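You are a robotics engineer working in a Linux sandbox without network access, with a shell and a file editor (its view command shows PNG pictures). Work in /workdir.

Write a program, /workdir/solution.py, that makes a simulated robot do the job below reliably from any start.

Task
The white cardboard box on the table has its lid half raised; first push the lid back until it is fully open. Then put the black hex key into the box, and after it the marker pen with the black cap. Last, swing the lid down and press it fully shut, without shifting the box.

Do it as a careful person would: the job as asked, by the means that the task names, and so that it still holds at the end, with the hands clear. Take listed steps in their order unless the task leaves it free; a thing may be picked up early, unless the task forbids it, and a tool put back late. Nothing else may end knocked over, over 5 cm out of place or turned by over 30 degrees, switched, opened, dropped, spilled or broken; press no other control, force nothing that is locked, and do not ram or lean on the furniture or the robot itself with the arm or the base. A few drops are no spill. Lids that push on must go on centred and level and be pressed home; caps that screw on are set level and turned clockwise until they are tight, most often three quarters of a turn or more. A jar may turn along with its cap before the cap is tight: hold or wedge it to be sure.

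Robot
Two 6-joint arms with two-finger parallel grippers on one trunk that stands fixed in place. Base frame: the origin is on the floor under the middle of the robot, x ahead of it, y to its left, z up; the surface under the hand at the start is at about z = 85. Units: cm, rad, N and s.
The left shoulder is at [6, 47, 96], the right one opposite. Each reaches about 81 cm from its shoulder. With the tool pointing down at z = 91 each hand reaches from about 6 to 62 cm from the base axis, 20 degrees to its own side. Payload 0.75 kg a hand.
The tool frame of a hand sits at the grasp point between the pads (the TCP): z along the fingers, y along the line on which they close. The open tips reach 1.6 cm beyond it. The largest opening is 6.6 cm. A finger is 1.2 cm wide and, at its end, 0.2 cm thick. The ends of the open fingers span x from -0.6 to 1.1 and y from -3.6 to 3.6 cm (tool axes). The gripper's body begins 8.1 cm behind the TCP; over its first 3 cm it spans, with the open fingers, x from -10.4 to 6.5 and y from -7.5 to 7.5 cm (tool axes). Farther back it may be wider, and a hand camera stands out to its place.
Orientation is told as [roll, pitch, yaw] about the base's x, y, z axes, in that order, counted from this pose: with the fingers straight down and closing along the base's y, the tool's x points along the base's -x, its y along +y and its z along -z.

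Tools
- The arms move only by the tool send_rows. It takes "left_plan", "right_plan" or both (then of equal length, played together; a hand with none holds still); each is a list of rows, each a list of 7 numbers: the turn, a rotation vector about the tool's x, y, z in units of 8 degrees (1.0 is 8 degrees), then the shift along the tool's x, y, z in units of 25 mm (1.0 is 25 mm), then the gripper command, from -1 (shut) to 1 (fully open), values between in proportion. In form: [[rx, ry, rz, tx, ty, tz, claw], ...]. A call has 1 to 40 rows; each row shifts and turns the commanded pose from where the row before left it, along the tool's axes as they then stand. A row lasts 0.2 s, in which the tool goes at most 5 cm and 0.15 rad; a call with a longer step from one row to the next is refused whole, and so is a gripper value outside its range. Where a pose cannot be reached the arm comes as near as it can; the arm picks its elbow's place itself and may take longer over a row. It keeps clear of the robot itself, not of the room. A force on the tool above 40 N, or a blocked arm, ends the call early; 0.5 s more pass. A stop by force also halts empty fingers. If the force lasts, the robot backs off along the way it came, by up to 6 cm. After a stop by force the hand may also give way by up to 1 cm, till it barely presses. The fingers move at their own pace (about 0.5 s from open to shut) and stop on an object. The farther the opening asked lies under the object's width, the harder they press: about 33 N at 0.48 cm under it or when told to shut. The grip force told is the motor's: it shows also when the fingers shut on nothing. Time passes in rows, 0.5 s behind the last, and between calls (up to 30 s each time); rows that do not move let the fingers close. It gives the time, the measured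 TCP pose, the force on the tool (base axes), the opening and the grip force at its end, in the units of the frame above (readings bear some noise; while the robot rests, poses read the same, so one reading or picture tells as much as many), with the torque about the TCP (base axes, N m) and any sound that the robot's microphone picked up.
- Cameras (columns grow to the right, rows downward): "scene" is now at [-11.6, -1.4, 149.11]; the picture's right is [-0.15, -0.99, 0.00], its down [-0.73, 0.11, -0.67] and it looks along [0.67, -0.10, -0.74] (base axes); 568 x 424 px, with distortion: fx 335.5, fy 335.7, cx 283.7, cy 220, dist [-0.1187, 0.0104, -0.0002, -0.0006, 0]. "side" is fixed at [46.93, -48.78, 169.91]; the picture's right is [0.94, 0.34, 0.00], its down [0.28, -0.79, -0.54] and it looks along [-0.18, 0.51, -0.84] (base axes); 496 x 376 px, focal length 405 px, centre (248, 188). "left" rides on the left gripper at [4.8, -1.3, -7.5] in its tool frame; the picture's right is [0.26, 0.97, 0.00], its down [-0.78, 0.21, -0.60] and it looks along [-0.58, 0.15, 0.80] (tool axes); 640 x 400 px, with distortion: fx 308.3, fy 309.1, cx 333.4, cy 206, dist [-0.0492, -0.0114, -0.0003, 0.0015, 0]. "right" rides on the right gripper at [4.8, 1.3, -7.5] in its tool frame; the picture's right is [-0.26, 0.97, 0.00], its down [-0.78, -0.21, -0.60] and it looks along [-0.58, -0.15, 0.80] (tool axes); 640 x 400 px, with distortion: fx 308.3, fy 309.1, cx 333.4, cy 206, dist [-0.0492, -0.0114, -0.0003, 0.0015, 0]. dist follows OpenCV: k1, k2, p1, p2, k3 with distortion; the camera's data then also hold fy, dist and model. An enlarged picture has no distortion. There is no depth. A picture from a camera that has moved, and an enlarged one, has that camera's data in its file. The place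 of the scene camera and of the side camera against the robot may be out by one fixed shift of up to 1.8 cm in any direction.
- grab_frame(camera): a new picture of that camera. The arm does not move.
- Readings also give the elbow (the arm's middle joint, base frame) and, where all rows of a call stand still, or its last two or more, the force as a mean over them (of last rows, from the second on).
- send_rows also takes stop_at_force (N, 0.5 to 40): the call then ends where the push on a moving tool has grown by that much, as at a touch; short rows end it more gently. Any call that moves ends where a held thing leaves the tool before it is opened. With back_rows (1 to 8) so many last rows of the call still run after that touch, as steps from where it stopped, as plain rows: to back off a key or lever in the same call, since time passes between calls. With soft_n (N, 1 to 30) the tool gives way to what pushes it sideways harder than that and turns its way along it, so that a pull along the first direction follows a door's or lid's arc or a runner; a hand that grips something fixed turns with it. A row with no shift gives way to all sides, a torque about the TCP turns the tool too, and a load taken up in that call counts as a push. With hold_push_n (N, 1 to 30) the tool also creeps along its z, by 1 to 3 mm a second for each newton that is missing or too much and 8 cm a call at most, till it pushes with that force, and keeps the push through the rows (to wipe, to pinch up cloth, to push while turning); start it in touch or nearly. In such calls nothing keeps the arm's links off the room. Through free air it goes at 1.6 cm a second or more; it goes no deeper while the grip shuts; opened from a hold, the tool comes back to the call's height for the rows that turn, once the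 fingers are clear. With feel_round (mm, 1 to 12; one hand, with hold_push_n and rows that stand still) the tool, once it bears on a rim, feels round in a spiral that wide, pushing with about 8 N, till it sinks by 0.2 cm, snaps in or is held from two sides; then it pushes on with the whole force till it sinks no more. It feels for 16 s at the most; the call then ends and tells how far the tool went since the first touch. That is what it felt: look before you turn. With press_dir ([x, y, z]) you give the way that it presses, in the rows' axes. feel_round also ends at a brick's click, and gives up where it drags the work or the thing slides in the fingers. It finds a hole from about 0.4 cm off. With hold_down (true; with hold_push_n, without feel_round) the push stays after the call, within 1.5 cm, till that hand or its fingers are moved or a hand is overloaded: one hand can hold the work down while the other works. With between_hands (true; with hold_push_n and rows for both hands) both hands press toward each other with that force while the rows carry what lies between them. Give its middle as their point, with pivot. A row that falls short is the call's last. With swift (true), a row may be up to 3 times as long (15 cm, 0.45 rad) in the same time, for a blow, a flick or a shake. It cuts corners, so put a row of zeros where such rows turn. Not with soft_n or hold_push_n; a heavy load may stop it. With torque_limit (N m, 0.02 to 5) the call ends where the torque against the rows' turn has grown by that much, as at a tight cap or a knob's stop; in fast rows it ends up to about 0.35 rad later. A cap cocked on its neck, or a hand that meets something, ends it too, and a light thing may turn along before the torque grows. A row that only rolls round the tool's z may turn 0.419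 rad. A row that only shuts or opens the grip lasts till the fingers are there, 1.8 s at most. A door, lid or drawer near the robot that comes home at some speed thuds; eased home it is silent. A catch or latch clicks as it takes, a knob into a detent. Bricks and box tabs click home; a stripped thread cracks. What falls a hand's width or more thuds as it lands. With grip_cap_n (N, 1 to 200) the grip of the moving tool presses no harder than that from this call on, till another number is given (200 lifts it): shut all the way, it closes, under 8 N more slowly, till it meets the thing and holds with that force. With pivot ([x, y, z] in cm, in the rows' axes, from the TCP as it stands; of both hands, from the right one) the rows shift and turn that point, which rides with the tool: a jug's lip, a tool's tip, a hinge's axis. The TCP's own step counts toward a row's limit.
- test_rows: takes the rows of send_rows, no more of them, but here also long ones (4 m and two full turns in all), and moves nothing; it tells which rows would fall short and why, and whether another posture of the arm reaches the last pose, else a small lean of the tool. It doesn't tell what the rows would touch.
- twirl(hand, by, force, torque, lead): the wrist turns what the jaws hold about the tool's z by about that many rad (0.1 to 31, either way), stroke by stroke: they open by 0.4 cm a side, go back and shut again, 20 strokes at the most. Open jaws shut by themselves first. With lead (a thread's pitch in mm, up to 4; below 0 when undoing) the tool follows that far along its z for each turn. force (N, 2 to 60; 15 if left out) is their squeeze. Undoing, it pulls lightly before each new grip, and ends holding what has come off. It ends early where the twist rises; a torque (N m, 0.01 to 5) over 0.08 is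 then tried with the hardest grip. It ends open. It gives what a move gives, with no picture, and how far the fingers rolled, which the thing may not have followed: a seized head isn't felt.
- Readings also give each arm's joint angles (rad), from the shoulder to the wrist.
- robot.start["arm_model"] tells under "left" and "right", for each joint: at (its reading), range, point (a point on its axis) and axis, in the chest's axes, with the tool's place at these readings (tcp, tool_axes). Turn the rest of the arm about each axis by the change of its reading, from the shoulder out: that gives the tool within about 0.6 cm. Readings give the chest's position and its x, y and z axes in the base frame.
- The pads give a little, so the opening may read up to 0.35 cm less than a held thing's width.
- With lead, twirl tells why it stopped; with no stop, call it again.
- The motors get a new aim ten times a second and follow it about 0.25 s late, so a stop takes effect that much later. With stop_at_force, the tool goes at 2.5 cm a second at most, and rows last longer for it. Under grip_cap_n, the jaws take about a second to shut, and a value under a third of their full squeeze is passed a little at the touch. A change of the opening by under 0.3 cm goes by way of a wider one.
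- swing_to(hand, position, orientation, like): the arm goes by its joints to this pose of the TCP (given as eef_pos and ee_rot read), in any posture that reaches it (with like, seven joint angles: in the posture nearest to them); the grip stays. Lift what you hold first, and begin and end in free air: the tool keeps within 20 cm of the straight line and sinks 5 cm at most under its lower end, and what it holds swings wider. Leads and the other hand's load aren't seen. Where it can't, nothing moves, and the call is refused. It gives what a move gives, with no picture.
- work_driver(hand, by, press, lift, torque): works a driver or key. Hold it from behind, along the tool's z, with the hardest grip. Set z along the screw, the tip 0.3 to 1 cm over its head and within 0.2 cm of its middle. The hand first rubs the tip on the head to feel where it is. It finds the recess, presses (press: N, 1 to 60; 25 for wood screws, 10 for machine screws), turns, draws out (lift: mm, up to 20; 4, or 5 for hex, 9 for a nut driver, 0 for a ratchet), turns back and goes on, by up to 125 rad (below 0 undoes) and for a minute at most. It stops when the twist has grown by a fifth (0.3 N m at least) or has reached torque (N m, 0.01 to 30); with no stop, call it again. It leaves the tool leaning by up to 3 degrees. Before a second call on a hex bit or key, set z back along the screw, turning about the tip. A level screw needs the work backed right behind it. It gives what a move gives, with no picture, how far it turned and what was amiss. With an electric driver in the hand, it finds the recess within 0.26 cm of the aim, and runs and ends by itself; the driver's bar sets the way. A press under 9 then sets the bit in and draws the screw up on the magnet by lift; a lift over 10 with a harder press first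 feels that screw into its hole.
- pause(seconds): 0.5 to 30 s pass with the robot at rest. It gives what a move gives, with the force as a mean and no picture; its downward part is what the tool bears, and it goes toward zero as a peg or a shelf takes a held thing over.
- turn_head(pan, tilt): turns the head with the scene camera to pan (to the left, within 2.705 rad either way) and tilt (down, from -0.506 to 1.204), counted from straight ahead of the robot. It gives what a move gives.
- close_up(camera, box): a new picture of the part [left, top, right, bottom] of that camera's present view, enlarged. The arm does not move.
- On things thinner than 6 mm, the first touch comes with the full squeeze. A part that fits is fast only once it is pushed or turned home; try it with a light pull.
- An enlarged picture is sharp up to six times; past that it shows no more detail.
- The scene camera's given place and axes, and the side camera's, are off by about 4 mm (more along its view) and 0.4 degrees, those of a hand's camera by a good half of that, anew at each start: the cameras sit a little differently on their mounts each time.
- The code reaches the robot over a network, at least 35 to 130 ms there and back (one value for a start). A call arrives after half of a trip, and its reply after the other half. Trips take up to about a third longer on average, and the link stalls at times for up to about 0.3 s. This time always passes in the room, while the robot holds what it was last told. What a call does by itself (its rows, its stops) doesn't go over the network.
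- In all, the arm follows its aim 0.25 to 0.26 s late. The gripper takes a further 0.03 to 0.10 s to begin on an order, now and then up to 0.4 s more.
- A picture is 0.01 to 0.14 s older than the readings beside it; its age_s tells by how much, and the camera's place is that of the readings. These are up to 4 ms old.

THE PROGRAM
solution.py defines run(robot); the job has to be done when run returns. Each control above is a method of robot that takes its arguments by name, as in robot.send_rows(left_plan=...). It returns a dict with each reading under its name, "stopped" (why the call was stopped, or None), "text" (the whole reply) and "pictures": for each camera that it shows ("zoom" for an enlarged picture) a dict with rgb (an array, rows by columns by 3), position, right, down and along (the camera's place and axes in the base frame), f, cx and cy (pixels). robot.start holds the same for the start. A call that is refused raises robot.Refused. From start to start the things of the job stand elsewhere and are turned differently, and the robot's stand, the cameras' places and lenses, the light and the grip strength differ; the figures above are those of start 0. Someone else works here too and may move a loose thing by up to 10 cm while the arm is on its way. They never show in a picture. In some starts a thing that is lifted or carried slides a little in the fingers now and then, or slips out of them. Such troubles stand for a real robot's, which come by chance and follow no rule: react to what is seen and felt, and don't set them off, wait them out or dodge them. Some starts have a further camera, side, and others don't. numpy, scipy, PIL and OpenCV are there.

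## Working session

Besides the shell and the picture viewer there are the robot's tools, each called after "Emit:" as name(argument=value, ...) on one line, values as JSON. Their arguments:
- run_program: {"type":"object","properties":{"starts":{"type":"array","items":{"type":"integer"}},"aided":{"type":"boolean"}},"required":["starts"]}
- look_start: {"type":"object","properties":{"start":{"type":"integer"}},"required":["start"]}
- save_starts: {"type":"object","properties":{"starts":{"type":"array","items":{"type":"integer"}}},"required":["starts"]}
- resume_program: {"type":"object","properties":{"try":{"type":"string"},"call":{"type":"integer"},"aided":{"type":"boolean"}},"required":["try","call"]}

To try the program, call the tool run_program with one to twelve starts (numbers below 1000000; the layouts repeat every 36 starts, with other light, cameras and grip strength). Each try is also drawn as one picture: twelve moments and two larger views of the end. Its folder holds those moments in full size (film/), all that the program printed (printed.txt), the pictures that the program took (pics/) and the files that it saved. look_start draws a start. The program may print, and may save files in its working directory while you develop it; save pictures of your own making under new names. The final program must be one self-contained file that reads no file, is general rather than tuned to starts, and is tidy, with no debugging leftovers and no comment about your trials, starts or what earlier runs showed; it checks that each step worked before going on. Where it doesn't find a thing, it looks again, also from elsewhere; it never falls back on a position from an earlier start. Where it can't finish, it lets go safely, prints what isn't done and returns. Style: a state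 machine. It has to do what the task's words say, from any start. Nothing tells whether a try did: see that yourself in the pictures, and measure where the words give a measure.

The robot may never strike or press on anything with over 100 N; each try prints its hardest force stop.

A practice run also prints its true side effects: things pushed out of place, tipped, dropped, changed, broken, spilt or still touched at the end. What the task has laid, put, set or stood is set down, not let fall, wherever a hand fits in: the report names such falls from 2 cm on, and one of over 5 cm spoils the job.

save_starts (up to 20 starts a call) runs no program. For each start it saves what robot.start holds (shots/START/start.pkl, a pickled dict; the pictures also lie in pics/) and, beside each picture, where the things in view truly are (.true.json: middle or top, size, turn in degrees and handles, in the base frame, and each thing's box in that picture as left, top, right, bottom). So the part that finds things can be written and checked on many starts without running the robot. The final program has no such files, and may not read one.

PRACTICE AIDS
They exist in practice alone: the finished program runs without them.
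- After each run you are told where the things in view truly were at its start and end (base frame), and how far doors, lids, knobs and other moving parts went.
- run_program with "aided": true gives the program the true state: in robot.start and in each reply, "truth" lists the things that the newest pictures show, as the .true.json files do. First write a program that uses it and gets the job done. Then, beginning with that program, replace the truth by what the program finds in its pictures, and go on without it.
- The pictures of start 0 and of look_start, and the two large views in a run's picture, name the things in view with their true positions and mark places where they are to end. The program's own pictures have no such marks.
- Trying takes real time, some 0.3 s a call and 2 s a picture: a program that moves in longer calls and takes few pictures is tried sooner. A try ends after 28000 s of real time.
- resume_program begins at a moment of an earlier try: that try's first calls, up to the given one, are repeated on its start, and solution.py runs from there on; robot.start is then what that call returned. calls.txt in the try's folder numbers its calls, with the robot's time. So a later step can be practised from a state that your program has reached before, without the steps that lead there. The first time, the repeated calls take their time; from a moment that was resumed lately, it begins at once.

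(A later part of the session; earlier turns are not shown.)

View /workdir/runs/041_start301/film.png

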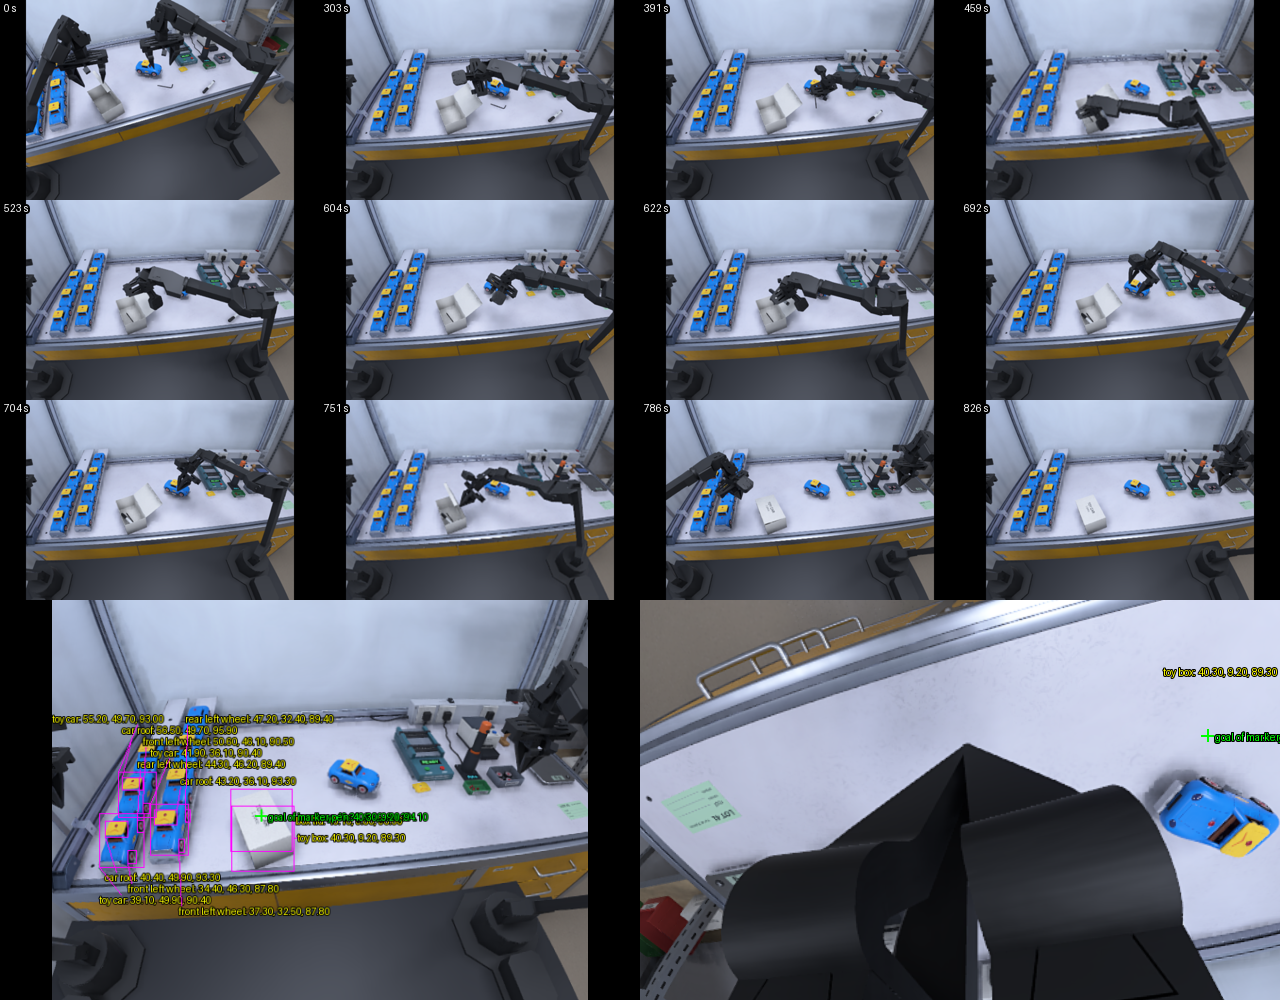

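```bash
cd /workdir; cat lg.sh mv.sh; bash lg.sh 041_start301 220 | head -90
```

```text
#!/bin/bash
# short log of a run
f=$(ls -d runs/$1 | head -1); grep -v -E "plan_route|plan_look|settle|  grip |press_down|plan_carry|find_box apart 0|kept 1.00|kept 0.9" $f/log.txt | cut -c1-${2:-200}
#!/bin/bash
awk -v a=$2 -v b=$3 '($1+0>=a && $1+0<=b) || (/^   / && p) {p=1; print; next} {p=0}' runs/$1/moves.txt | sed -e 's/send_rows //; s/stop=None//; s/{} //; s/, /,/g' | cut -c1-${4:-210}
[  0     0s] start ========== cpu 0
[ 11    14s] survey ========== cpu 0
[ 13    14s]   measure_box box [40.34 10.56] yaw 200.5 lid 74.9 | err [0.04 1.36] 0.5 true lid 74.9 q 0.83 seen 0.98 (0.5s)
[ 14    14s]   find marker pen [ 34.7  -50.98] yaw 121 side 1 sc 1.00 | err [0.1  1.92] 2 z 85.9 (0.4s)
[ 15    14s]   find hex key [ 44.07 -24.8 ] yaw 236 side 1 sc 1.00 | err [0.07 1.86] -1 z 85.2 (0.7s)
[ 15    14s] next_action marker pen [ 34.7  -50.98] yaw 121 side 1 sc 1.00 | err [0.1  1.92] 2 z 85.9 ; hex key [ 44.07 -24.8 ] yaw 236 side 1 sc 1.00 | err [0.07 1.86] -1 z 85.2
[ 15    14s]   plan hex key lid 150 rl cost 3.64 grip [ 0.85  0.13 -0.01  0.11] spot [ 35.32 -12.6 ] (9.9s)
[ 15    14s]   plan hex key lid 75 r'l cost 3.51 grip [0.83 0.09 0.05 1.24] spot [ 35.76 -10.13] (7.7s)
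[ 15    14s]   plan marker pen lid 150 r cost 4.36 grip [ 0.78 -0.44 -0.4   1.69] spot [38.77 10.77] (8.9s)
[ 15    14s]   plan marker pen lid 75 r'l cost 4.41 grip [ 0.79 -0.01 -0.05  0.9 ] spot [ 36.83 -10.45] (14.4s)
[ 15    14s] open_lid ========== cpu 44
[ 15    14s]   plan_stroke left to 135 cost 0.31 open 0.0 n [-1.08  0.13 -0.6   6.3   8.32 -0.03  0.04  0.01  0.08] (1.4s)
[ 23    54s]   learn left saw [-0.58  0.81 -3.02] [ 0.05  1.9  -0.18] sd [0.25 0.23 0.28] [0.16 0.09 0.1 ] total [-0.34  0.69 -2.68] [-0.09  1.77  0.  ] (0.0s)
[ 32    65s]   learn left saw [ 0.01 -0.67 -0.37] [ 0.12  0.18 -0.12] sd [0.22 0.23 0.24] [0.12 0.11 0.09] total [-0.11 -0.45 -2.85] [0.02 1.89 0.  ] (0.0s)
[ 32    65s]   calibrate q 0.78 seen 0.94 q 0.75 seen 0.89 (10.0s)
[ 91   121s] survey ========== cpu 61
[ 99   130s]   measure_box box [40.38 10.55] yaw 200.5 lid 149.6 | err [0.08 1.35] 0.5 true lid 150.0 q 0.80 seen 0.99 (0.5s)
[100   130s]   find marker pen [ 34.55 -51.02] yaw 119 side 1 sc 1.00 | err [-0.05  1.88] 0 z 85.9 (0.5s)
[101   130s]   find hex key [ 44.03 -24.86] yaw 237 side 1 sc 1.00 | err [0.03 1.79] -0 z 85.2 (0.7s)
[101   130s] next_action marker pen [ 34.55 -51.02] yaw 119 side 1 sc 1.00 | err [-0.05  1.88] 0 z 85.9 ; hex key [ 44.03 -24.86] yaw 237 side 1 sc 1.00 | err [0.03 1.79] -0 z 85.2
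[101   130s]   plan hex key lid 150 r cost 3.34 grip [0.35 0.32 0.04 0.55] spot [37.25 11.3 ] (9.5s)
[101   130s] fetch ========== cpu 75
[111   156s]   learn right saw [ 0.31 -3.85  1.68] [-0.87  2.2   0.29] sd [0.25 0.2  0.12] [0.08 0.09 0.04] total [ 0.44 -3.66  1.64] [-0.78  2.07  0.  ] (0.0s)
[134   192s]   learn right saw [0.05 0.6  0.22] [ 0.18 -0.24  0.82] sd [0.32 0.27 0.14] [0.12 0.15 0.08] total [ 0.07 -2.92  2.07] [-0.73  1.9   0.  ] (0.0s)
[134   192s]   calibrate q 0.74 seen 0.78 q 0.74 seen 0.95 (24.6s)
[154   226s]   look_for hex key [ 43.38 -25.31] yaw 237 side 1 sc 0.95 | err [-0.62  1.34] -0 z 85.2 (0.1s)
[161   236s]   find_again None (0.0s)
[161   236s] PRINT FETCH: the hex key is no longer under the hand
[161   236s] recover ========== cpu 112
[161   236s] survey ========== cpu 112
[173   249s]   measure_box box [40.38 10.54] yaw 200.5 lid 149.6 | err [0.08 1.34] 0.5 true lid 150.0 q 0.80 seen 0.99 (0.6s)
[174   249s]   find marker pen [ 34.61 -50.96] yaw 120 side 1 sc 1.00 | err [0.01 1.94] 1 z 85.9 (0.5s)
[175   249s]   find hex key [ 46.68 -17.55] yaw 238 side 1 sc 1.00 | err [-0.02  1.71] 1 z 85.2 (0.7s)
[175   249s] next_action marker pen [ 34.61 -50.96] yaw 120 side 1 sc 1.00 | err [0.01 1.94] 1 z 85.9 ; hex key [ 46.68 -17.55] yaw 238 side 1 sc 1.00 | err [-0.02  1.71] 1 z 85.2
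[175   249s]   plan hex key lid 150 r cost 3.76 grip [ 0.98  0.54 -0.01  0.84] spot [40.13 11.54] (17.6s)
[175   249s] fetch ========== cpu 133
[189   291s]   learn right saw [-0.15  0.32 -0.05] [0.23 0.07 0.69] sd [0.28 0.24 0.13] [0.09 0.1  0.06] total [ 0.55 -2.81  2.22] [-0.62  1.92  0.  ] (0.0s)
[189   291s]   calibrate q 0.76 seen 0.81 (6.7s)
[213   327s]   look_for hex key [ 46.39 -17.57] yaw 236 side 1 sc 0.99 | err [-0.31  1.68] -1 z 85.2 (0.1s)
[224   345s]   find_again hex key [ 46.55 -17.44] yaw 237 side 1 sc 0.86 | err [-0.15  1.81] -0 z 85.2 (0.0s)
[224   345s]   line_up [ 0.07 -0.04  0.    0.01] (0.0s)
[230   354s]   height right -0.01 (0.0s)
[234   359s]   watch_load marks 2012 (0.0s)
[238   363s] set_down ========== cpu 168
[346   476s]   look_for hex key [39.8  11.22] yaw 210 side 1 sc 0.98 | err [-0.3   1.19] -1 z 85.6 (0.2s)
[346   476s] PRINT The hex key lies in the box.
[346   476s] survey ========== cpu 216
[358   491s]   measure_box box [40.38 10.55] yaw 200.6 lid 149.8 | err [0.08 1.35] 0.6 true lid 150.0 q 0.81 seen 0.99 (0.5s)
[359   491s]   find marker pen [ 34.65 -50.92] yaw 120 side 1 sc 1.00 | err [0.05 1.98] 1 z 85.9 (0.4s)
[359   491s] next_action marker pen [ 34.65 -50.92] yaw 120 side 1 sc 1.00 | err [0.05 1.98] 1 z 85.9
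[359   491s]   plan marker pen lid 150 r cost 3.41 grip [ 0.17 -0.44 -0.11  1.48] spot [39.92 11.59] (8.9s)
[359   491s] fetch ========== cpu 228
[374   523s]   learn right saw [0.06 0.23 0.24] [ 0.14 -0.08  0.67] sd [0.27 0.25 0.13] [0.09 0.1  0.06] total [ 0.69 -2.97  2.21] [-0.57  1.85  0.  ] (0.0s)
[374   523s]   calibrate q 0.76 seen 0.79 (8.1s)
[390   550s]   look_for marker pen [ 34.58 -51.05] yaw 118 side 1 sc 0.98 | err [-0.02  1.85] -1 z 85.9 (0.1s)
[397   559s]   find_again marker pen [ 34.33 -50.92] yaw 117 side 1 sc 0.99 | err [-0.27  1.98] -2 z 85.9 (0.0s)
[397   559s]   line_up [-0.16 -0.08  0.   -0.01] (0.1s)
[403   567s]   height right 0.31 (0.0s)
[407   572s]   watch_load marks 5142 (0.0s)
[411   576s] set_down ========== cpu 244
[501   664s]   look_for marker pen [38.01 12.24] yaw 38 side 1 sc 0.88 | err [0.01 1.34] -1 z 86.4 (0.2s)
[501   664s] PRINT The marker pen lies in the box.
[501   664s] survey ========== cpu 271
[513   680s]   measure_box box [40.37 10.53] yaw 200.6 lid 149.7 | err [0.07 1.33] 0.6 true lid 150.0 q 0.82 seen 0.97 (0.5s)
[513   680s] next_action 
[513   680s] close_lid ========== cpu 274
[513   680s]   plan_stroke right to 65 cost 0.51 open 0.0 n [ 1.94 -0.48  0.88  7.73  7.4   0.    0.03  0.01  0.3 ] (1.6s)
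[522   695s]   learn right saw [-0.03  0.72  0.28] [ 0.55 -0.49 -0.51] sd [0.21 0.13 0.11] [0.05 0.08 0.08] total [ 0.14 -3.09  0.94] [-0.23  1.6   0.  ] (0.0s)
[522   695s]   calibrate q 0.76 seen 0.82 (5.2s)
[588   762s] survey ========== cpu 290
[598   774s]   measure_box box [40.32 10.73] yaw 200.9 lid 5.0 | err [0.02 1.53] 0.9 true lid 5.1 q 0.66 seen 0.93 q 0.48 seen 0.95 (1.0s)
[598   774s] next_action 
[598   774s] close_lid ========== cpu 293
[598   774s]   plan_stroke left to 0 cost 0.25 open 0.0 n [-2.76  0.11 -0.07  0.    9.2   0.01 -0.03  0.05  0.  ] (1.1s)
[623   808s] TEXT heard: thud
[629   814s] survey ========== cpu 300
[638   825s]   measure_box box [40.29 10.81] yaw 200.8 lid 0.5 | err [-0.01  1.61] 0.8 true lid -0.0 q 0.57 seen 0.97 (0.6s)
[638   825s] next_action 
[638   825s] finish ========== cpu 303
[638   825s] recover ========== cpu 303
[638   825s] PRINT Done: key and pen are in the box, its lid is shut.
```

```bash
cd /workdir; cat src/g_arm.py; cat devtail.py
```

```text
# ---------------------------------------------------------------- the arms
#
# A tool pose is six numbers: the TCP, a yaw about the vertical, and then a lean of the fingers toward x and y.

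POINTING_DOWN = np.diag([-1.0, 1.0, -1.0])
TIP = np.array([0.2, 0.0, 1.6])
WIDE = 6.6


def tool_frame(poses):
    leaning = rot(stack(poses[..., 5], -poses[..., 4], 0.0))
    return Frame(poses[..., :3], leaning @ about(UP, poses[..., 3]) @ POINTING_DOWN)


def shifted(poses, shift):
    return poses + np.concatenate([shift, np.zeros_like(shift)], axis=-1)


def apart(first, second):
    return length((first - second) * (1, 1, 1, 8, 15, 15))


def between(first, last, count):
    """Evenly spaced poses after the first, up to the last."""
    return first[..., None, :] + (np.arange(1, count + 1) / count)[:, None] * (last - first)[..., None, :]


def finger_balls(opening, side):
    """Balls (x, y, z, radius) that fill one finger, in the tool frame."""
    # Sections along z: least and greatest x, inner and outer face from the pad's plane.
    sections = np.array([(-7.5, -2.1, 2.1, 0.5, 2.7), (-5.0, -2.85, 2.95, 0.45, 2.7),
                         (-3.3, -2.2, 2.4, 0.3, 2.4), (1.6, -0.35, 0.75, 0.0, 0.2)])
    balls = []
    for z in (1.48, 1.1, 0.6, 0.0, -0.7, -1.5, -2.4, -3.3, -4.2, -5.1, -6.5):
        low, high, inner, outer = (np.interp(z, sections[:, 0], sections[:, k]) for k in range(1, 5))
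        radius = min((outer - inner) / 2, 0.7)
        for y in (inner + radius, outer - radius) if outer - inner > 1.6 else ((inner + outer) / 2,):
            for x in np.linspace(low + radius, high - radius, 2 if z > -1 else 3):
                balls.append((x, side * (opening / 2 + y), z, radius))
    return np.array(balls)


def body_balls():
    """Balls that fill the rail, the cameras and the wrist, in the tool frame."""
    rail = [(x, y, -8.5, 1.0) for x in (-1.3, 1.3) for y in np.linspace(-6.6, 6.6, 10)]
    cameras = [(5.2, y, -8.6, 1.25) for y in (-1.3, 1.3)] + [(3.2, 0, -8.7, 1.2), (-3.3, 0, -9.6, 1.4)]
    cameras += [(-5.3, 0, -11.5, 1.8), (-8.0, -0.8, -11.3, 2.5), (-8.0, 0.8, -11.3, 2.5), (-9.6, 0, -10.0, 1.2)]
    wrist = [(0, -5.6, -9.8, 1.6), (0, 5.6, -9.8, 1.6), (-1, 0, -11.8, 2.8), (-0.5, 0, -15.5, 3.6), (0, 0, -19.5, 3.8)]
    return np.array(rail + cameras + wrist)


def hand_balls(opening):
    return np.vstack([finger_balls(opening, -1), finger_balls(opening, 1), body_balls()])


class Reach:
    """The geometry of an arm with its elbow up."""

    RESERVE = 2.5

    def __init__(self, model, chest):
        points = np.array(model["point"]) + chest
        self.shoulder = points[1]
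        self.upper, self.fore = length(points[3] - points[1]), length(points[5] - points[3])
        self.hand = length(np.array(model["tcp"]) + chest - points[5])
        self.range, self.reserve = np.array(model["range"]), self.RESERVE

    def bearing(self, positions):
        return np.arctan2(positions[..., 1] - self.shoulder[1], positions[..., 0] - self.shoulder[0])

    def poses(self, frame):
        """Frames as tool poses, with the yaw that the wrist would take."""
        fingers = frame.axes[..., 2]
        lean = unit(fingers[..., :2]) * np.arccos(np.clip(-fingers[..., 2:], -1, 1))
        upright = rot(stack(-lean[..., 1], lean[..., 0], 0.0)) @ frame.axes @ POINTING_DOWN
        about_right = self.bearing(frame.position - self.hand * fingers) - self.wrist_angles(frame)[2]
        yaw = about_right + wrap(np.arctan2(upright[..., 1, 0], upright[..., 0, 0]) - about_right)
        return np.concatenate([frame.position, yaw[..., None], lean], axis=-1)

    def raised(self, poses, rise, back, lean=0.0, aside=0.0, lean_aside=0.0):
        """Poses lifted, drawn toward the shoulder and leaned away from it, and the like to the side."""
        x, y, _ = np.moveaxis(heading(self.bearing(poses)), -1, 0)
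        return poses + stack(-back * x - aside * y, -back * y + aside * x, rise, 0.0,
                             lean * x - lean_aside * y, lean * y + lean_aside * x)

    def joints(self, frame):
        """The wrist's place, the forearm's direction and the shoulder's level axis."""
        wrist = frame.position - self.hand * frame.axes[..., 2]
        span, bearing = wrist - self.shoulder, self.bearing(wrist)
        distance = length(span)
        cosine = (self.fore ** 2 + distance ** 2 - self.upper ** 2) / (2 * self.fore * distance)
        slope = np.arctan2(length(span[..., :2]), span[..., 2]) + np.arccos(np.clip(cosine, -1, 1))
        fore = np.sin(slope)[..., None] * heading(bearing) + np.cos(slope)[..., None] * UP
        return wrist, fore, heading(bearing + np.pi / 2)

    def wrist_angles(self, frame):
        """The forearm's roll, the wrist's bend and the tool's roll."""
        _, fore, side = self.joints(frame)
        x, y, fingers = np.moveaxis(frame.axes, -1, 0)
        bend_axis = np.cross(fore, fingers)
        return (np.arctan2(dot(np.cross(side, bend_axis), fore), dot(side, bend_axis)),
                np.arccos(np.clip(dot(fore, fingers), -1, 1)), np.arctan2(dot(bend_axis, x), dot(bend_axis, y)))

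    def slack(self, path):
        """Room left along paths before the nearest limit, in cm of reach or like amounts of turn.

        A reserve of reach does not count: there the joints' friction reads as a force that stops the arm.
        """
        span = path.position - self.hand * path.axes[..., 2] - self.shoulder
        fore_roll, bend, tool_roll = self.wrist_angles(path)
        turns = [self.range[5, 1] - 0.03 - bend, bend - 0.3, 1.3 - np.abs(fore_roll),
                 self.range[6, 1] - 0.1 - np.abs(np.unwrap(tool_roll))]
        stretch = np.minimum(self.upper + self.fore - self.reserve - length(span), length(span[..., :2]) - 12.0)
        return np.minimum(stretch, 20 * np.min(turns, axis=0))

    def filled(self, frame, balls):
        """Centres and radii of balls that ride on the tool, followed by some along the forearm."""
        wrist, fore, _ = self.joints(frame)
        steps = np.linspace(4.0, self.fore, 7)
        forearm = wrist[..., None, :] - steps[:, None] * fore[..., None, :]
        return np.concatenate([frame.to_world(balls[:, :3]), forearm], axis=-2), np.r_[balls[:, 3], np.full(7, 3.0)]

    def levers(self, frame):
        """How the tool turns with each of the five joint axes, and shifts with the arm's mount (6 by 7)."""
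        _, fore, side = self.joints(frame)
        fingers, levers = frame.axes[:, 2], np.zeros((6, 7))
        levers[:3, :5] = np.transpose([UP, side, fore, unit(np.cross(fore, fingers)), fingers])
        levers[3:5, 5:] = np.eye(2)
        return levers


class Arm:
    """Moves one arm along tool poses, steering by its readings and by what it has learnt about their error.

    The readings tell the TCP's place well, but for the shift of the scene camera's frame, and its turn less well.
    """

    ROW_TURN, ROW_SHIFT = np.radians(8), 2.5
    DOUBT = np.diag(np.array([0.02, 0.03, 0.03, 0.03, 0.025, 1.1, 1.1]) ** 2)
    SCATTER = np.diag(np.array([0.005, 0.005, 0.005, 0.15, 0.15, 0.4]) ** 2)
    NO_LOAD = np.zeros((0, 4))

    def __init__(self, robot, name):
        self.robot, self.name = robot, name
        self.reach = Reach(robot.start["arm_model"][name], np.array(robot.start["chest position"]))
        self.mount = self.reach.shoulder
        self.offsets, self.doubt, self.looks = np.zeros(7), self.DOUBT, 0
        self.claw, self.trail, self.travelled, self.stopped_retreats = 1.0, [], 1, 0
        self.load, self.marks, self.dangling = self.NO_LOAD, None, 0
        self.read(robot.start)
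        self.eye = View(robot.start["pictures"][name]).carried(self.reading.inverse())

    @functools.cache
    def behind_fingers(self, opening):
        """The part of the camera's picture that shows nothing but the fingers."""
        fingers = np.vstack([finger_balls(opening, -1), finger_balls(opening, 1)])
        masks = [self.eye.cover(finger[:, :3], finger[:, 3]) for finger in np.split(fingers, 2)]
        return np.any([shrink(grow(mask, 20), 12) for mask in masks], axis=0) | ~self.eye.valid

    def read(self, reply):
        axes = Rotation.from_euler("xyz", reply[self.name + "_ee_rot"]).as_matrix() @ POINTING_DOWN
        self.reading, self.opening = Frame(reply[self.name + "_eef_pos"], axes), reply[self.name + "_opening"]
        self.reply = reply

    @property
    def error(self):
        return self.reach.levers(self.reading) @ self.offsets

    @property
    def frame(self):
        error = self.error
        return Frame(self.reading.position + error[3:], rot(error[:3]) @ self.reading.axes)

    @property
    def pose(self):
        return self.reach.poses(self.frame)

    @property
    def parking(self):
        return np.r_[self.mount + (22, 0, 20), 0, 0, 0]

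    def uncertainty(self):
        """Standard deviations of the tool's turn and shift."""
        levers = self.reach.levers(self.frame)
        return np.sqrt(np.diag(levers @ (self.doubt + 0.06 * self.DOUBT) @ levers.T + self.SCATTER))

    def learn(self, change, covariance):
        """Takes in a turn and shift of the tool that a picture showed, as offsets of the joints and the mount."""
        levers = self.reach.levers(self.frame)
        doubt = self.doubt + 0.03 * self.DOUBT
        gain = doubt @ levers.T @ np.linalg.inv(levers @ doubt @ levers.T + 4 * covariance + self.SCATTER)
        self.offsets, self.doubt = self.offsets + gain @ change, doubt - gain @ levers @ doubt
        self.reach.shoulder = self.mount + self.error[3:]
        self.looks += 1

    def picture(self):
        picture = self.robot.grab_frame(camera=self.name)["pictures"][self.name]
        return View(picture).moved(self.error, self.reading.position)

    def black_parts(self):
        light = self.picture().tones(1.5)[0]
        return (light < np.percentile(light, 85) - 0.9) & ~self.behind_fingers(round(self.opening, 1))

    def watch_load(self):
        """Notes where the camera shows the black parts of the held thing."""
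        gripped = self.load[np.abs(self.load[:, 1]) < 0.4]
        marks = self.eye.cover(gripped[:, :3], gripped[:, 3] + 0.4) & self.black_parts()
        self.marks = marks if marks.sum() > 60 else None

    def check_load(self):
        """If the held thing is no longer where the camera showed it, takes it to hang down by its heavier end."""
        if self.marks is not None and grow(self.black_parts(), 20)[self.marks].mean() < 0.5:
            self.marks, self.dangling = None, 1 if self.load[:, 0].mean() > 0 else -1
            self.load = np.array([(self.dangling * far * np.sin(angle), 0, far * np.cos(angle), 1.5)
                                  for far in (4, 7, 10) for angle in np.linspace(-0.3, 1.2, 6)])
            raise Trouble(f"the thing in the {self.name} hand has slipped")

    def forget_load(self):
        self.load, self.marks, self.dangling = self.NO_LOAD, None, 0

    def send(self, rows, **options):
        rows = [[*map(float, row), self.claw] for row in rows]
        self.read(self.robot.send_rows(**{self.name + "_plan": rows}, **options))
        if self.reply["stopped"]:
            raise Trouble(f"the {self.name} arm: {self.reply['stopped'][:100]}")

    def rows_through(self, poses):
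        """Rows that lead from where the tool is through these poses."""
        error, frames = self.error, tool_frame(np.vstack([self.pose, poses]))
        axes = rot(-error[:3]) @ frames.axes
        back = axes[:-1].swapaxes(-1, -2)
        turns = Rotation.from_matrix(back @ axes[1:]).as_rotvec()
        return np.c_[turns / self.ROW_TURN, apply(back, np.diff(frames.position, axis=0)) / self.ROW_SHIFT]

    @staticmethod
    def steps(first, last, pace):
        change = last - first
        turn = (abs(change[3]) + length(change[4:])) / min(0.13, 0.05 + 0.04 * pace)
        return between(first, last, max(1, int(np.ceil(max(length(change[:3]) / pace, turn)))))

    def follow(self, waypoints, pace=0.5, rows=2):
        """Goes through the waypoints at this many cm a row, making up for its lag every so many rows."""
        corners = np.vstack([self.pose, waypoints])
        path = np.vstack([self.steps(first, last, pace) for first, last in zip(corners, corners[1:])])
        for piece in np.array_split(path, int(np.ceil(len(path) / rows))):
            self.send(self.rows_through(np.vstack([self.steps(self.pose, piece[0], 1.2 * pace), piece[1:]])))
            if length(self.pose[:3] - piece[-1, :3]) > 4.0:
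                raise Trouble(f"the {self.name} arm fell short of its path")
        for pose in waypoints:
            been_there = [apart(pose, earlier) < 0.5 for earlier in self.trail] + [True]
            self.trail[been_there.index(True):] = [pose]

    def retrace(self, keep):
        """Goes back along the trail, its way from the parking place without loops, till so many waypoints are left.

        Each time that it is stopped on the way back, it keeps a cm closer to the shoulder.
        """
        keep = min(keep, len(self.trail))
        way = self.reach.raised(np.array(self.trail[keep - 1:][::-1]), 0.0, min(self.stopped_retreats, 3))
        self.stopped_retreats += 1
        self.follow(way, pace=0.8)
        self.stopped_retreats, self.trail[keep:] = 0, []

    def settle(self, pose, tolerance=0.2):
        """Nudges the tool onto a pose; gives how far off it stays."""
        for _ in range(4):
            miss = pose - self.pose
            if length(miss[:3]) < tolerance and length(miss[3:]) < 0.1 * tolerance + 0.01:
                break
            self.send(self.rows_through(self.steps(self.pose, pose, 0.8)))
        return length(pose[:3] - self.pose[:3])

    def grip(self, opening):
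        self.claw = float(np.clip(2 * opening / WIDE - 1, -1, 1))
        if abs(opening - self.opening) > 0.15:
            self.send(np.zeros((4, 6)))

    def press_down(self, force, seconds, sweep=(0, 0)):
        """Creeps straight down until the tool bears with this force, sweeping over the table meanwhile if told to."""
        count = int(5 * seconds)
        row = np.r_[0, 0, 0, np.r_[sweep, 0] @ self.reading.axes / self.ROW_SHIFT / count]
        self.send([row] * count, hold_push_n=force, press_dir=[float(part) for part in -UP @ self.reading.axes])

    def height(self):
        """How far the lower fingertip is above the table."""
        return height_of(self.frame, hand_balls(self.opening))
import time as _time, pickle as _pickle, traceback as _tb, builtins as _bi
np.set_printoptions(precision=2, suppress=True, linewidth=200)
_LOG = []
_S = {'n': 0, 'truth': {}, 'pics': 0, 't': 0, 'cpu': _time.process_time()}
def LOG(*a):
    with open('log.txt', 'a') as f:
        f.write(f"[{_S['n']:3d} {_S['t']:5.0f}s] " + ' '.join(str(x) for x in a) + '\n')
def print(*a):
    LOG('PRINT', *a); _bi.print(*a)
    import sys
    if sys.exc_info()[0] not in (None, Trouble): LOG(_tb.format_exc())
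class _Robot:
    def __init__(self, robot):
        self._r, self.start, self.Refused = robot, robot.start, robot.Refused
        self._note(robot.start)
    def _note(self, r):
        for t in r.get('truth') or []:
            if t['name'] in ('toy box', 'box lid', 'hex key', 'marker pen'): _S['truth'][t['name']] = t
        _S['t'] = r.get('time_s', _S['t'])
    def __getattr__(self, name):
        def call(**k):
            r = getattr(self._r, name)(**k); _S['n'] += 1; self._note(r)
            with open('moves.txt', 'a') as f:
                h = 'left' if 'left_plan' in k or k.get('camera') == 'left' else 'right'
                T = _S['truth']
                f.write(f"{_S['n']} {_S['t']:.1f} {name} {h} rows={len(k.get(h + '_plan', []))} { {a: b for a, b in k.items() if 'plan' not in a and a != 'press_dir'} } p={r.get(h + '_eef_pos')} r={r.get(h + '_ee_rot')} F={r.get(h + '_contact_force')} o={r.get(h + '_opening')} g={r.get(h + '_gripper_force')} stop={r.get('stopped')} lid={T.get('box lid', {}).get('now')} box={T.get('toy box', {}).get('centre')} key={T.get('hex key', {}).get('centre')} pen={T.get('marker pen', {}).get('centre')}\n")
                extra = [l for l in r['text'].split('\n') if any(w in l.lower() for w in ('sound', 'click', 'thud', 'heard', 'short', 'slid', 'left the'))]
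                if extra: f.write('      ' + ' | '.join(extra)[:400] + '\n'); LOG('TEXT', ' | '.join(extra)[:200])
            return r
        return call
def _tbox(box):
    T = _S['truth']
    s = f"box {box.origin[:2]} yaw {np.degrees(box.yaw):.1f} lid {np.degrees(box.lid):.1f}"
    if 'toy box' in T:
        s += f" | err {box.origin[:2] - T['toy box']['centre'][:2]} {np.degrees(wrap(box.yaw - np.radians(T['toy box']['yaw']))):.1f} true lid {T.get('box lid', {}).get('now')}"
    return s
def _tthing(th):
    if th is None: return 'None'
    s = f"{th.kind.name} {th.frame.position[:2]} yaw {np.degrees(th.yaw):.0f} side {th.side} sc {th.likeness:.2f}"
    t = _S['truth'].get(th.kind.name)
    if t:
        yaw = np.radians(t['yaw']); c = np.array(t['centre']) - about(UP, yaw) @ (0, 1.55 * (th.kind is KEY) * th.side, 0)
        s += f" | err {th.frame.position[:2] - c[:2]} {np.degrees(wrap(th.yaw - yaw)):.0f} z {t['centre'][2]}"
    return s
def _wrap(owner, name, after=None, before=None):
    old = owner[name] if isinstance(owner, dict) else getattr(owner, name)
    def new(*a, **k):
        t0 = _time.process_time()
        if before: LOG(name, before(*a, **k))
        r = old(*a, **k)
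        if after: LOG('  ' + name, after(r, *a, **k), f'({_time.process_time() - t0:.1f}s)')
        return r
    if isinstance(owner, dict): owner[name] = new
    else: setattr(owner, name, new)
def _dump(job, tag):
    b = job.bench
    if b is None: return
    arms = [{k: v for k, v in a.__dict__.items() if k in ('name', 'offsets', 'doubt', 'looks', 'claw', 'load', 'opening')} | {'reading': (a.reading.position, a.reading.axes)} for a in job.arms]
    v = b.view
    _pickle.dump({'view': {k: x for k, x in v.__dict__.items() if k != 'source'}, 'box': (*b.box.origin[:2], b.box.yaw, b.box.lid), 'arms': arms,
                  'things': {k.name: (*t.frame.position[:2], t.yaw, t.side) for k, t in b.things.items()}, 'truth': _S['truth']}, open(f"bench_{_S['n']:03d}.pkl", 'wb'))
for _n in ('start', 'survey', 'search', 'open_lid', 'raise_lid', 'fetch', 'set_down', 'close_lid', 'recover', 'finish'):
    _wrap(Job, _n, before=lambda job: '=' * 10 + f" cpu {_time.process_time() - _S['cpu']:.0f}")
_wrap(Job, 'next_action', before=lambda job: (_dump(job, ''), ' ; '.join(_tthing(t) for t in job.bench.things.values()))[1])
_FITS = []
_pol = Fit.polished
def _polished(f, *a):
    r = _pol(f, *a); _FITS.append(r); return r
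Fit.polished = _polished
def _q():
    s = ' '.join(f'q {f.quality:.2f} seen {f.seen:.2f}' for f in _FITS); _FITS.clear(); return s
_wrap(Lookout, 'measure_box', after=lambda r, s, rough, *a: f"{_tbox(r) if r else 'None rough ' + _tbox(rough)} {_q()}")
_wrap(Lookout, 'find', after=lambda r, *a: _tthing(r))
_wrap(Job, 'look_for', after=lambda r, *a, **k: _tthing(r))
_wrap(Arm, 'learn', after=lambda r, a, c, cov: f"{a.name} saw {np.degrees(c[:3])} {c[3:]} sd {np.degrees(np.sqrt(np.diag(cov))[:3])} {np.sqrt(np.diag(cov))[3:]} total {np.degrees(a.error[:3])} {a.error[3:]}")
_wrap(Job, 'calibrate', after=lambda r, j, *a: _q())
def _legs(legs): return ''.join(a.name[0] + ('' if l == Box.OPEN else "'") for a, l in legs)
_wrap(Job, 'plan', after=lambda r, j, lid, *a: f"{j.kind.name} lid {np.degrees(lid):.0f} " + ('None' if r is None else f"{_legs(r.legs)} cost {r.cost:.2f} grip {r.grip} spot {r.spot.frame.position[:2]}"))
_g = globals()
_wrap(_g, 'plan_stroke', after=lambda r, *a: 'None' if r is None else f"{r.arm.name} to {np.degrees(r.end):.0f} cost {r.cost:.2f} open {r.opening} n {r.numbers}")
_wrap(_g, 'plan_route', after=lambda r, b, a, g, e: f"{a.name} cost {r[2]:.2f} gaps {np.array(r[1])} to {g}")
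_wrap(_g, 'plan_look', after=lambda r, b, a, *x: f"{a.name} cost {r[1]:.2f}")
_wrap(_g, 'plan_carry', after=lambda r, *x, **k: f"{_legs(r.legs)} cost {r.cost:.2f} grip {r.grip}")
_wrap(_g, 'find_again', after=lambda r, t, *x: _tthing(r))
_wrap(Job, 'line_up', after=lambda r, j, a, t, c: f'{(r - c.pick)[0, :4]}')
_wrap(Arm, 'retrace', before=lambda a, k: f'{a.name} {len(a.trail)} -> {k}')
_wrap(Arm, 'height', after=lambda r, a: f'{a.name} {r:.2f}')
_wrap(Arm, 'settle', after=lambda r, a, *x: f"off {r:.2f}")
_wrap(Arm, 'press_down', before=lambda a, *x: f"{a.pose}", after=lambda r, a, *x: f"{a.pose} tipz {(a.frame.to_world(TIP[None]))[0, 2] - TABLE:.2f} F {a.reply[a.name + '_contact_force']}")
_wrap(Arm, 'watch_load', after=lambda r, a: f"marks {None if a.marks is None else a.marks.sum()}")
_bp = Arm.black_parts
def _black(a):
    r = _bp(a)
    if a.marks is not None: LOG(f'  kept {grow(r, 20)[a.marks].mean():.2f} {r[a.marks].mean():.2f}')
    return r
Arm.black_parts = _black
_wrap(_g, 'plan_laying', after=lambda r, *x: f"{r[0]} {r[-1]}")
_wrap(_g, 'find_box', after=lambda r, v, last, lids: 'None' if r is None else f"apart {0 if last is None else r.box.apart(last):.1f} q {r.quality:.2f} seen {r.seen:.2f}")
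_wrap(Arm, 'grip', after=lambda r, a, o: f"{o} -> {a.opening}")
def run(robot):
    try:
        Job(_Robot(robot)).run()
    except Exception:
        LOG(_tb.format_exc()); raise
```

```bash
cd /workdir; sed -n '/^\[224/,/^\[346/p' runs/041_start301/log.txt | cut -c1-170 | grep -v "find_box apart 0" | head -70; bash mv.sh 041_start301 300 336 330 | sed -e 's/lid=.*key=/key=/; s/ pen=.*//' 
```

```text
[224   345s]   find_again hex key [ 46.55 -17.44] yaw 237 side 1 sc 0.86 | err [-0.15  1.81] -0 z 85.2 (0.0s)
[224   345s]   line_up [ 0.07 -0.04  0.    0.01] (0.0s)
[228   350s]   settle off 0.15 (0.0s)
[229   351s] press_down [ 44.81 -20.31  87.25  -2.16   0.28   0.44]
[230   354s]   press_down [ 44.82 -20.28  86.54  -2.16   0.29   0.44] tipz 0.25 F [-1.2, -2.6, 6.6] (0.0s)
[230   354s]   height right -0.01 (0.0s)
[231   356s]   grip 1.2 -> 1.23 (0.0s)
[231   356s] press_down [ 44.93 -20.41  86.52  -2.16   0.29   0.44]
[232   357s]   press_down [ 44.94 -20.41  86.52  -2.16   0.29   0.44] tipz 0.23 F [-3.6, -3.9, 9.5] (0.0s)
[233   359s]   grip 0.0 -> 0.49 (0.0s)
[234   359s]   watch_load marks 2012 (0.0s)
[238   363s] set_down ========== cpu 168
[238   363s]   plan_route right cost 3.98 gaps [2.62 3.16 2.83] to [ 37.31  10.23 101.93   3.68   0.63   0.48] (0.8s)
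[238   363s]   plan_route right cost 3.93 gaps [2.62 2.85 2.81] to [ 37.31  10.23 101.93   3.68   0.63   0.48] (2.7s)
[240   368s]   kept 1.00 0.83
[242   369s]   kept 1.00 0.84
[245   372s]   kept 1.00 0.75
[248   375s]   kept 1.00 0.85
[251   378s]   kept 1.00 0.87
[254   381s]   kept 1.00 0.89
[257   384s]   kept 1.00 0.90
[260   388s]   kept 1.00 0.90
[263   391s]   kept 1.00 0.89
[266   394s]   kept 1.00 0.89
[269   396s]   kept 1.00 0.88
[272   399s]   kept 1.00 0.86
[275   402s]   kept 1.00 0.87
[278   405s]   kept 1.00 0.87
[281   408s]   kept 1.00 0.82
[284   411s]   kept 1.00 0.83
[287   414s]   kept 1.00 0.84
[290   418s]   kept 1.00 0.84
[293   421s]   kept 1.00 0.84
[296   424s]   kept 1.00 0.84
[299   427s]   kept 1.00 0.78
[302   429s]   kept 1.00 0.83
[305   432s]   kept 1.00 0.82
[308   435s]   kept 1.00 0.84
[309   435s]   settle off 0.11 (0.0s)
[323   451s]   settle off 0.10 (0.0s)
[324   452s]   grip 1.2 -> 1.16 (0.0s)
[338   467s]   plan_look right cost 0.30 (0.1s)
[338   467s]   plan_route right cost 0.17 gaps [7.86 8.33 6.43] to [ 35.07   4.92 101.64   3.66   0.51   0.29] (0.2s)
[345   476s]   grip 6.6 -> 6.59 (0.0s)
[346   476s]   look_for hex key [39.8  11.22] yaw 210 side 1 sc 0.98 | err [-0.3   1.19] -1 z 85.6 (0.2s)
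300 426.6 grab_frame right rows=0 {'camera': 'scene'} p=None r=None F=None o=None g=None  key=[44.5,-2.0,105.2]
301 429.4 right rows=3 p=[40.59,0.75,103.81] r=[0.028,0.682,-2.639] F=[-9.5,-17.4,-4.5] o=0.46 g=21.2  key=[43.3,2.0,104.4]
302 429.4 grab_frame right rows=0 {'camera': 'right'} p=None r=None F=None o=None g=None  key=[43.3,2.1,104.4]
303 429.4 grab_frame right rows=0 {'camera': 'scene'} p=None r=None F=None o=None g=None  key=[43.3,2.1,104.4]
304 432.2 right rows=3 p=[39.12,4.7,102.92] r=[-0.046,0.712,-2.667] F=[-9.1,-20.3,-5.2] o=0.46 g=21.1  key=[41.8,6.1,103.6]
305 432.2 grab_frame right rows=0 {'camera': 'right'} p=None r=None F=None o=None g=None  key=[41.8,6.1,103.6]
306 432.2 grab_frame right rows=0 {'camera': 'scene'} p=None r=None F=None o=None g=None  key=[41.8,6.1,103.6]
307 435.1 right rows=3 p=[38.0,8.23,101.91] r=[-0.115,0.733,-2.692] F=[-7.8,-21.9,-4.6] o=0.46 g=21.2  key=[40.6,9.6,102.6]
308 435.1 grab_frame right rows=0 {'camera': 'right'} p=None r=None F=None o=None g=None  key=[40.6,9.7,102.6]
309 435.1 grab_frame right rows=0 {'camera': 'scene'} p=None r=None F=None o=None g=None  key=[40.6,9.7,102.6]
310 437.6 right rows=2 p=[37.97,8.46,101.2] r=[-0.116,0.724,-2.693] F=[-7.8,-19.7,-4.0] o=0.46 g=20.8  key=[40.5,9.9,101.8]
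311 438.8 right rows=3 p=[37.84,8.33,99.95] r=[-0.091,0.693,-2.679] F=[-10.4,-23.2,-5.4] o=0.46 g=21.3  key=[40.4,9.7,100.5]
312 439.7 right rows=2 p=[37.87,8.28,99.19] r=[-0.075,0.678,-2.674] F=[-8.7,-21.6,-4.4] o=0.46 g=20.8  key=[40.5,9.7,99.7]
313 440.7 right rows=2 p=[37.8,8.31,98.34] r=[-0.068,0.654,-2.668] F=[-6.7,-12.9,-0.7] o=0.46 g=22.0  key=[40.4,9.7,98.7]
314 441.7 right rows=2 p=[37.92,8.25,97.11] r=[-0.045,0.632,-2.663] F=[-11.1,-25.3,-5.1] o=0.46 g=21.0  key=[40.6,9.6,97.4]
315 442.6 right rows=2 p=[37.91,8.28,96.58] r=[-0.042,0.623,-2.66] F=[-5.7,-12.1,0.1] o=0.46 g=21.1  key=[40.5,9.6,96.9]
316 443.8 right rows=3 p=[37.89,8.18,95.16] r=[-0.018,0.592,-2.649] F=[-11.4,-24.0,-5.0] o=0.46 g=21.1  key=[40.6,9.5,95.4]
317 444.8 right rows=2 p=[37.92,8.2,94.6] r=[-0.009,0.58,-2.653] F=[-11.2,-26.3,-4.9] o=0.46 g=21.7  key=[40.6,9.5,94.8]
318 445.9 right rows=2 p=[37.94,8.26,93.6] r=[0.007,0.56,-2.648] F=[-9.5,-20.0,-2.3] o=0.46 g=20.9  key=[40.6,9.6,93.7]
319 446.9 right rows=2 p=[37.84,8.2,92.66] r=[0.019,0.538,-2.642] F=[-10.0,-23.0,-2.8] o=0.46 g=20.8  key=[40.5,9.5,92.7]
320 447.9 right rows=2 p=[37.79,8.2,91.63] r=[0.031,0.518,-2.635] F=[-12.0,-25.8,-3.7] o=0.46 g=21.0  key=[40.5,9.5,91.6]
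321 448.8 right rows=2 p=[37.87,8.2,90.84] r=[0.044,0.499,-2.634] F=[-12.0,-26.8,-3.8] o=0.46 g=21.1  key=[40.6,9.5,90.8]
322 449.8 right rows=2 p=[37.86,8.21,89.88] r=[0.052,0.478,-2.628] F=[-12.7,-27.0,-2.4] o=0.46 g=21.1  key=[40.6,9.5,89.7]
323 450.7 right rows=2 p=[37.84,8.05,88.96] r=[0.064,0.464,-2.63] F=[-9.7,-21.5,-1.2] o=0.46 g=20.7  key=[40.6,9.3,88.8]
324 452.3 right rows=4 p=[37.85,8.03,88.94] r=[0.063,0.463,-2.634] F=[-10.4,-25.4,-1.4] o=1.16 g=0.0  key=[40.9,8.7,85.6]
325 453.3 right rows=2 p=[37.95,8.04,88.78] r=[0.067,0.469,-2.635] F=[8.5,18.9,2.7] o=1.16 g=0.0  key=[40.9,8.7,85.6]
326 454.6 right rows=4 p=[37.88,8.01,89.5] r=[0.056,0.48,-2.63] F=[13.4,30.1,-0.3] o=1.16 g=0.1  key=[40.9,8.7,85.6]
327 456.0 right rows=4 p=[37.9,8.08,91.63] r=[0.035,0.52,-2.637] F=[12.3,23.9,-0.7] o=1.16 g=0.0  key=[40.9,8.7,85.6]
328 457.0 right rows=2 p=[37.82,8.2,92.66] r=[0.019,0.539,-2.639] F=[15.0,29.2,1.0] o=1.16 g=0.1  key=[40.9,8.7,85.6]
329 457.9 right rows=2 p=[37.87,8.22,93.57] r=[0.003,0.558,-2.649] F=[12.7,28.0,0.4] o=1.16 g=0.0  key=[40.9,8.7,85.6]
330 458.9 right rows=2 p=[37.88,8.21,94.57] r=[-0.007,0.588,-2.653] F=[13.2,28.5,2.1] o=1.16 g=0.1  key=[40.9,8.7,85.6]
331 459.9 right rows=2 p=[37.76,8.27,95.38] r=[-0.019,0.595,-2.649] F=[12.5,28.3,2.3] o=1.16 g=0.1  key=[40.9,8.7,85.6]
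332 460.8 right rows=2 p=[37.8,8.23,96.51] r=[-0.035,0.618,-2.657] F=[12.2,28.0,2.3] o=1.16 g=0.0  key=[40.9,8.7,85.6]
333 461.8 right rows=2 p=[37.86,8.34,97.35] r=[-0.049,0.637,-2.662] F=[11.5,28.2,3.2] o=1.16 g=0.2  key=[40.9,8.7,85.6]
334 462.7 right rows=2 p=[37.88,8.21,98.21] r=[-0.063,0.651,-2.667] F=[11.1,26.9,2.2] o=1.16 g=0.1  key=[40.9,8.7,85.6]
335 463.7 right rows=2 p=[38.11,8.28,99.1] r=[-0.077,0.68,-2.68] F=[11.5,25.8,2.5] o=1.16 g=0.0  key=[40.9,8.7,85.6]
336 464.7 right rows=2 p=[38.03,8.17,100.04] r=[-0.089,0.695,-2.683] F=[12.0,27.0,3.6] o=1.16 g=0.1  key=[40.9,8.7,85.6]
```

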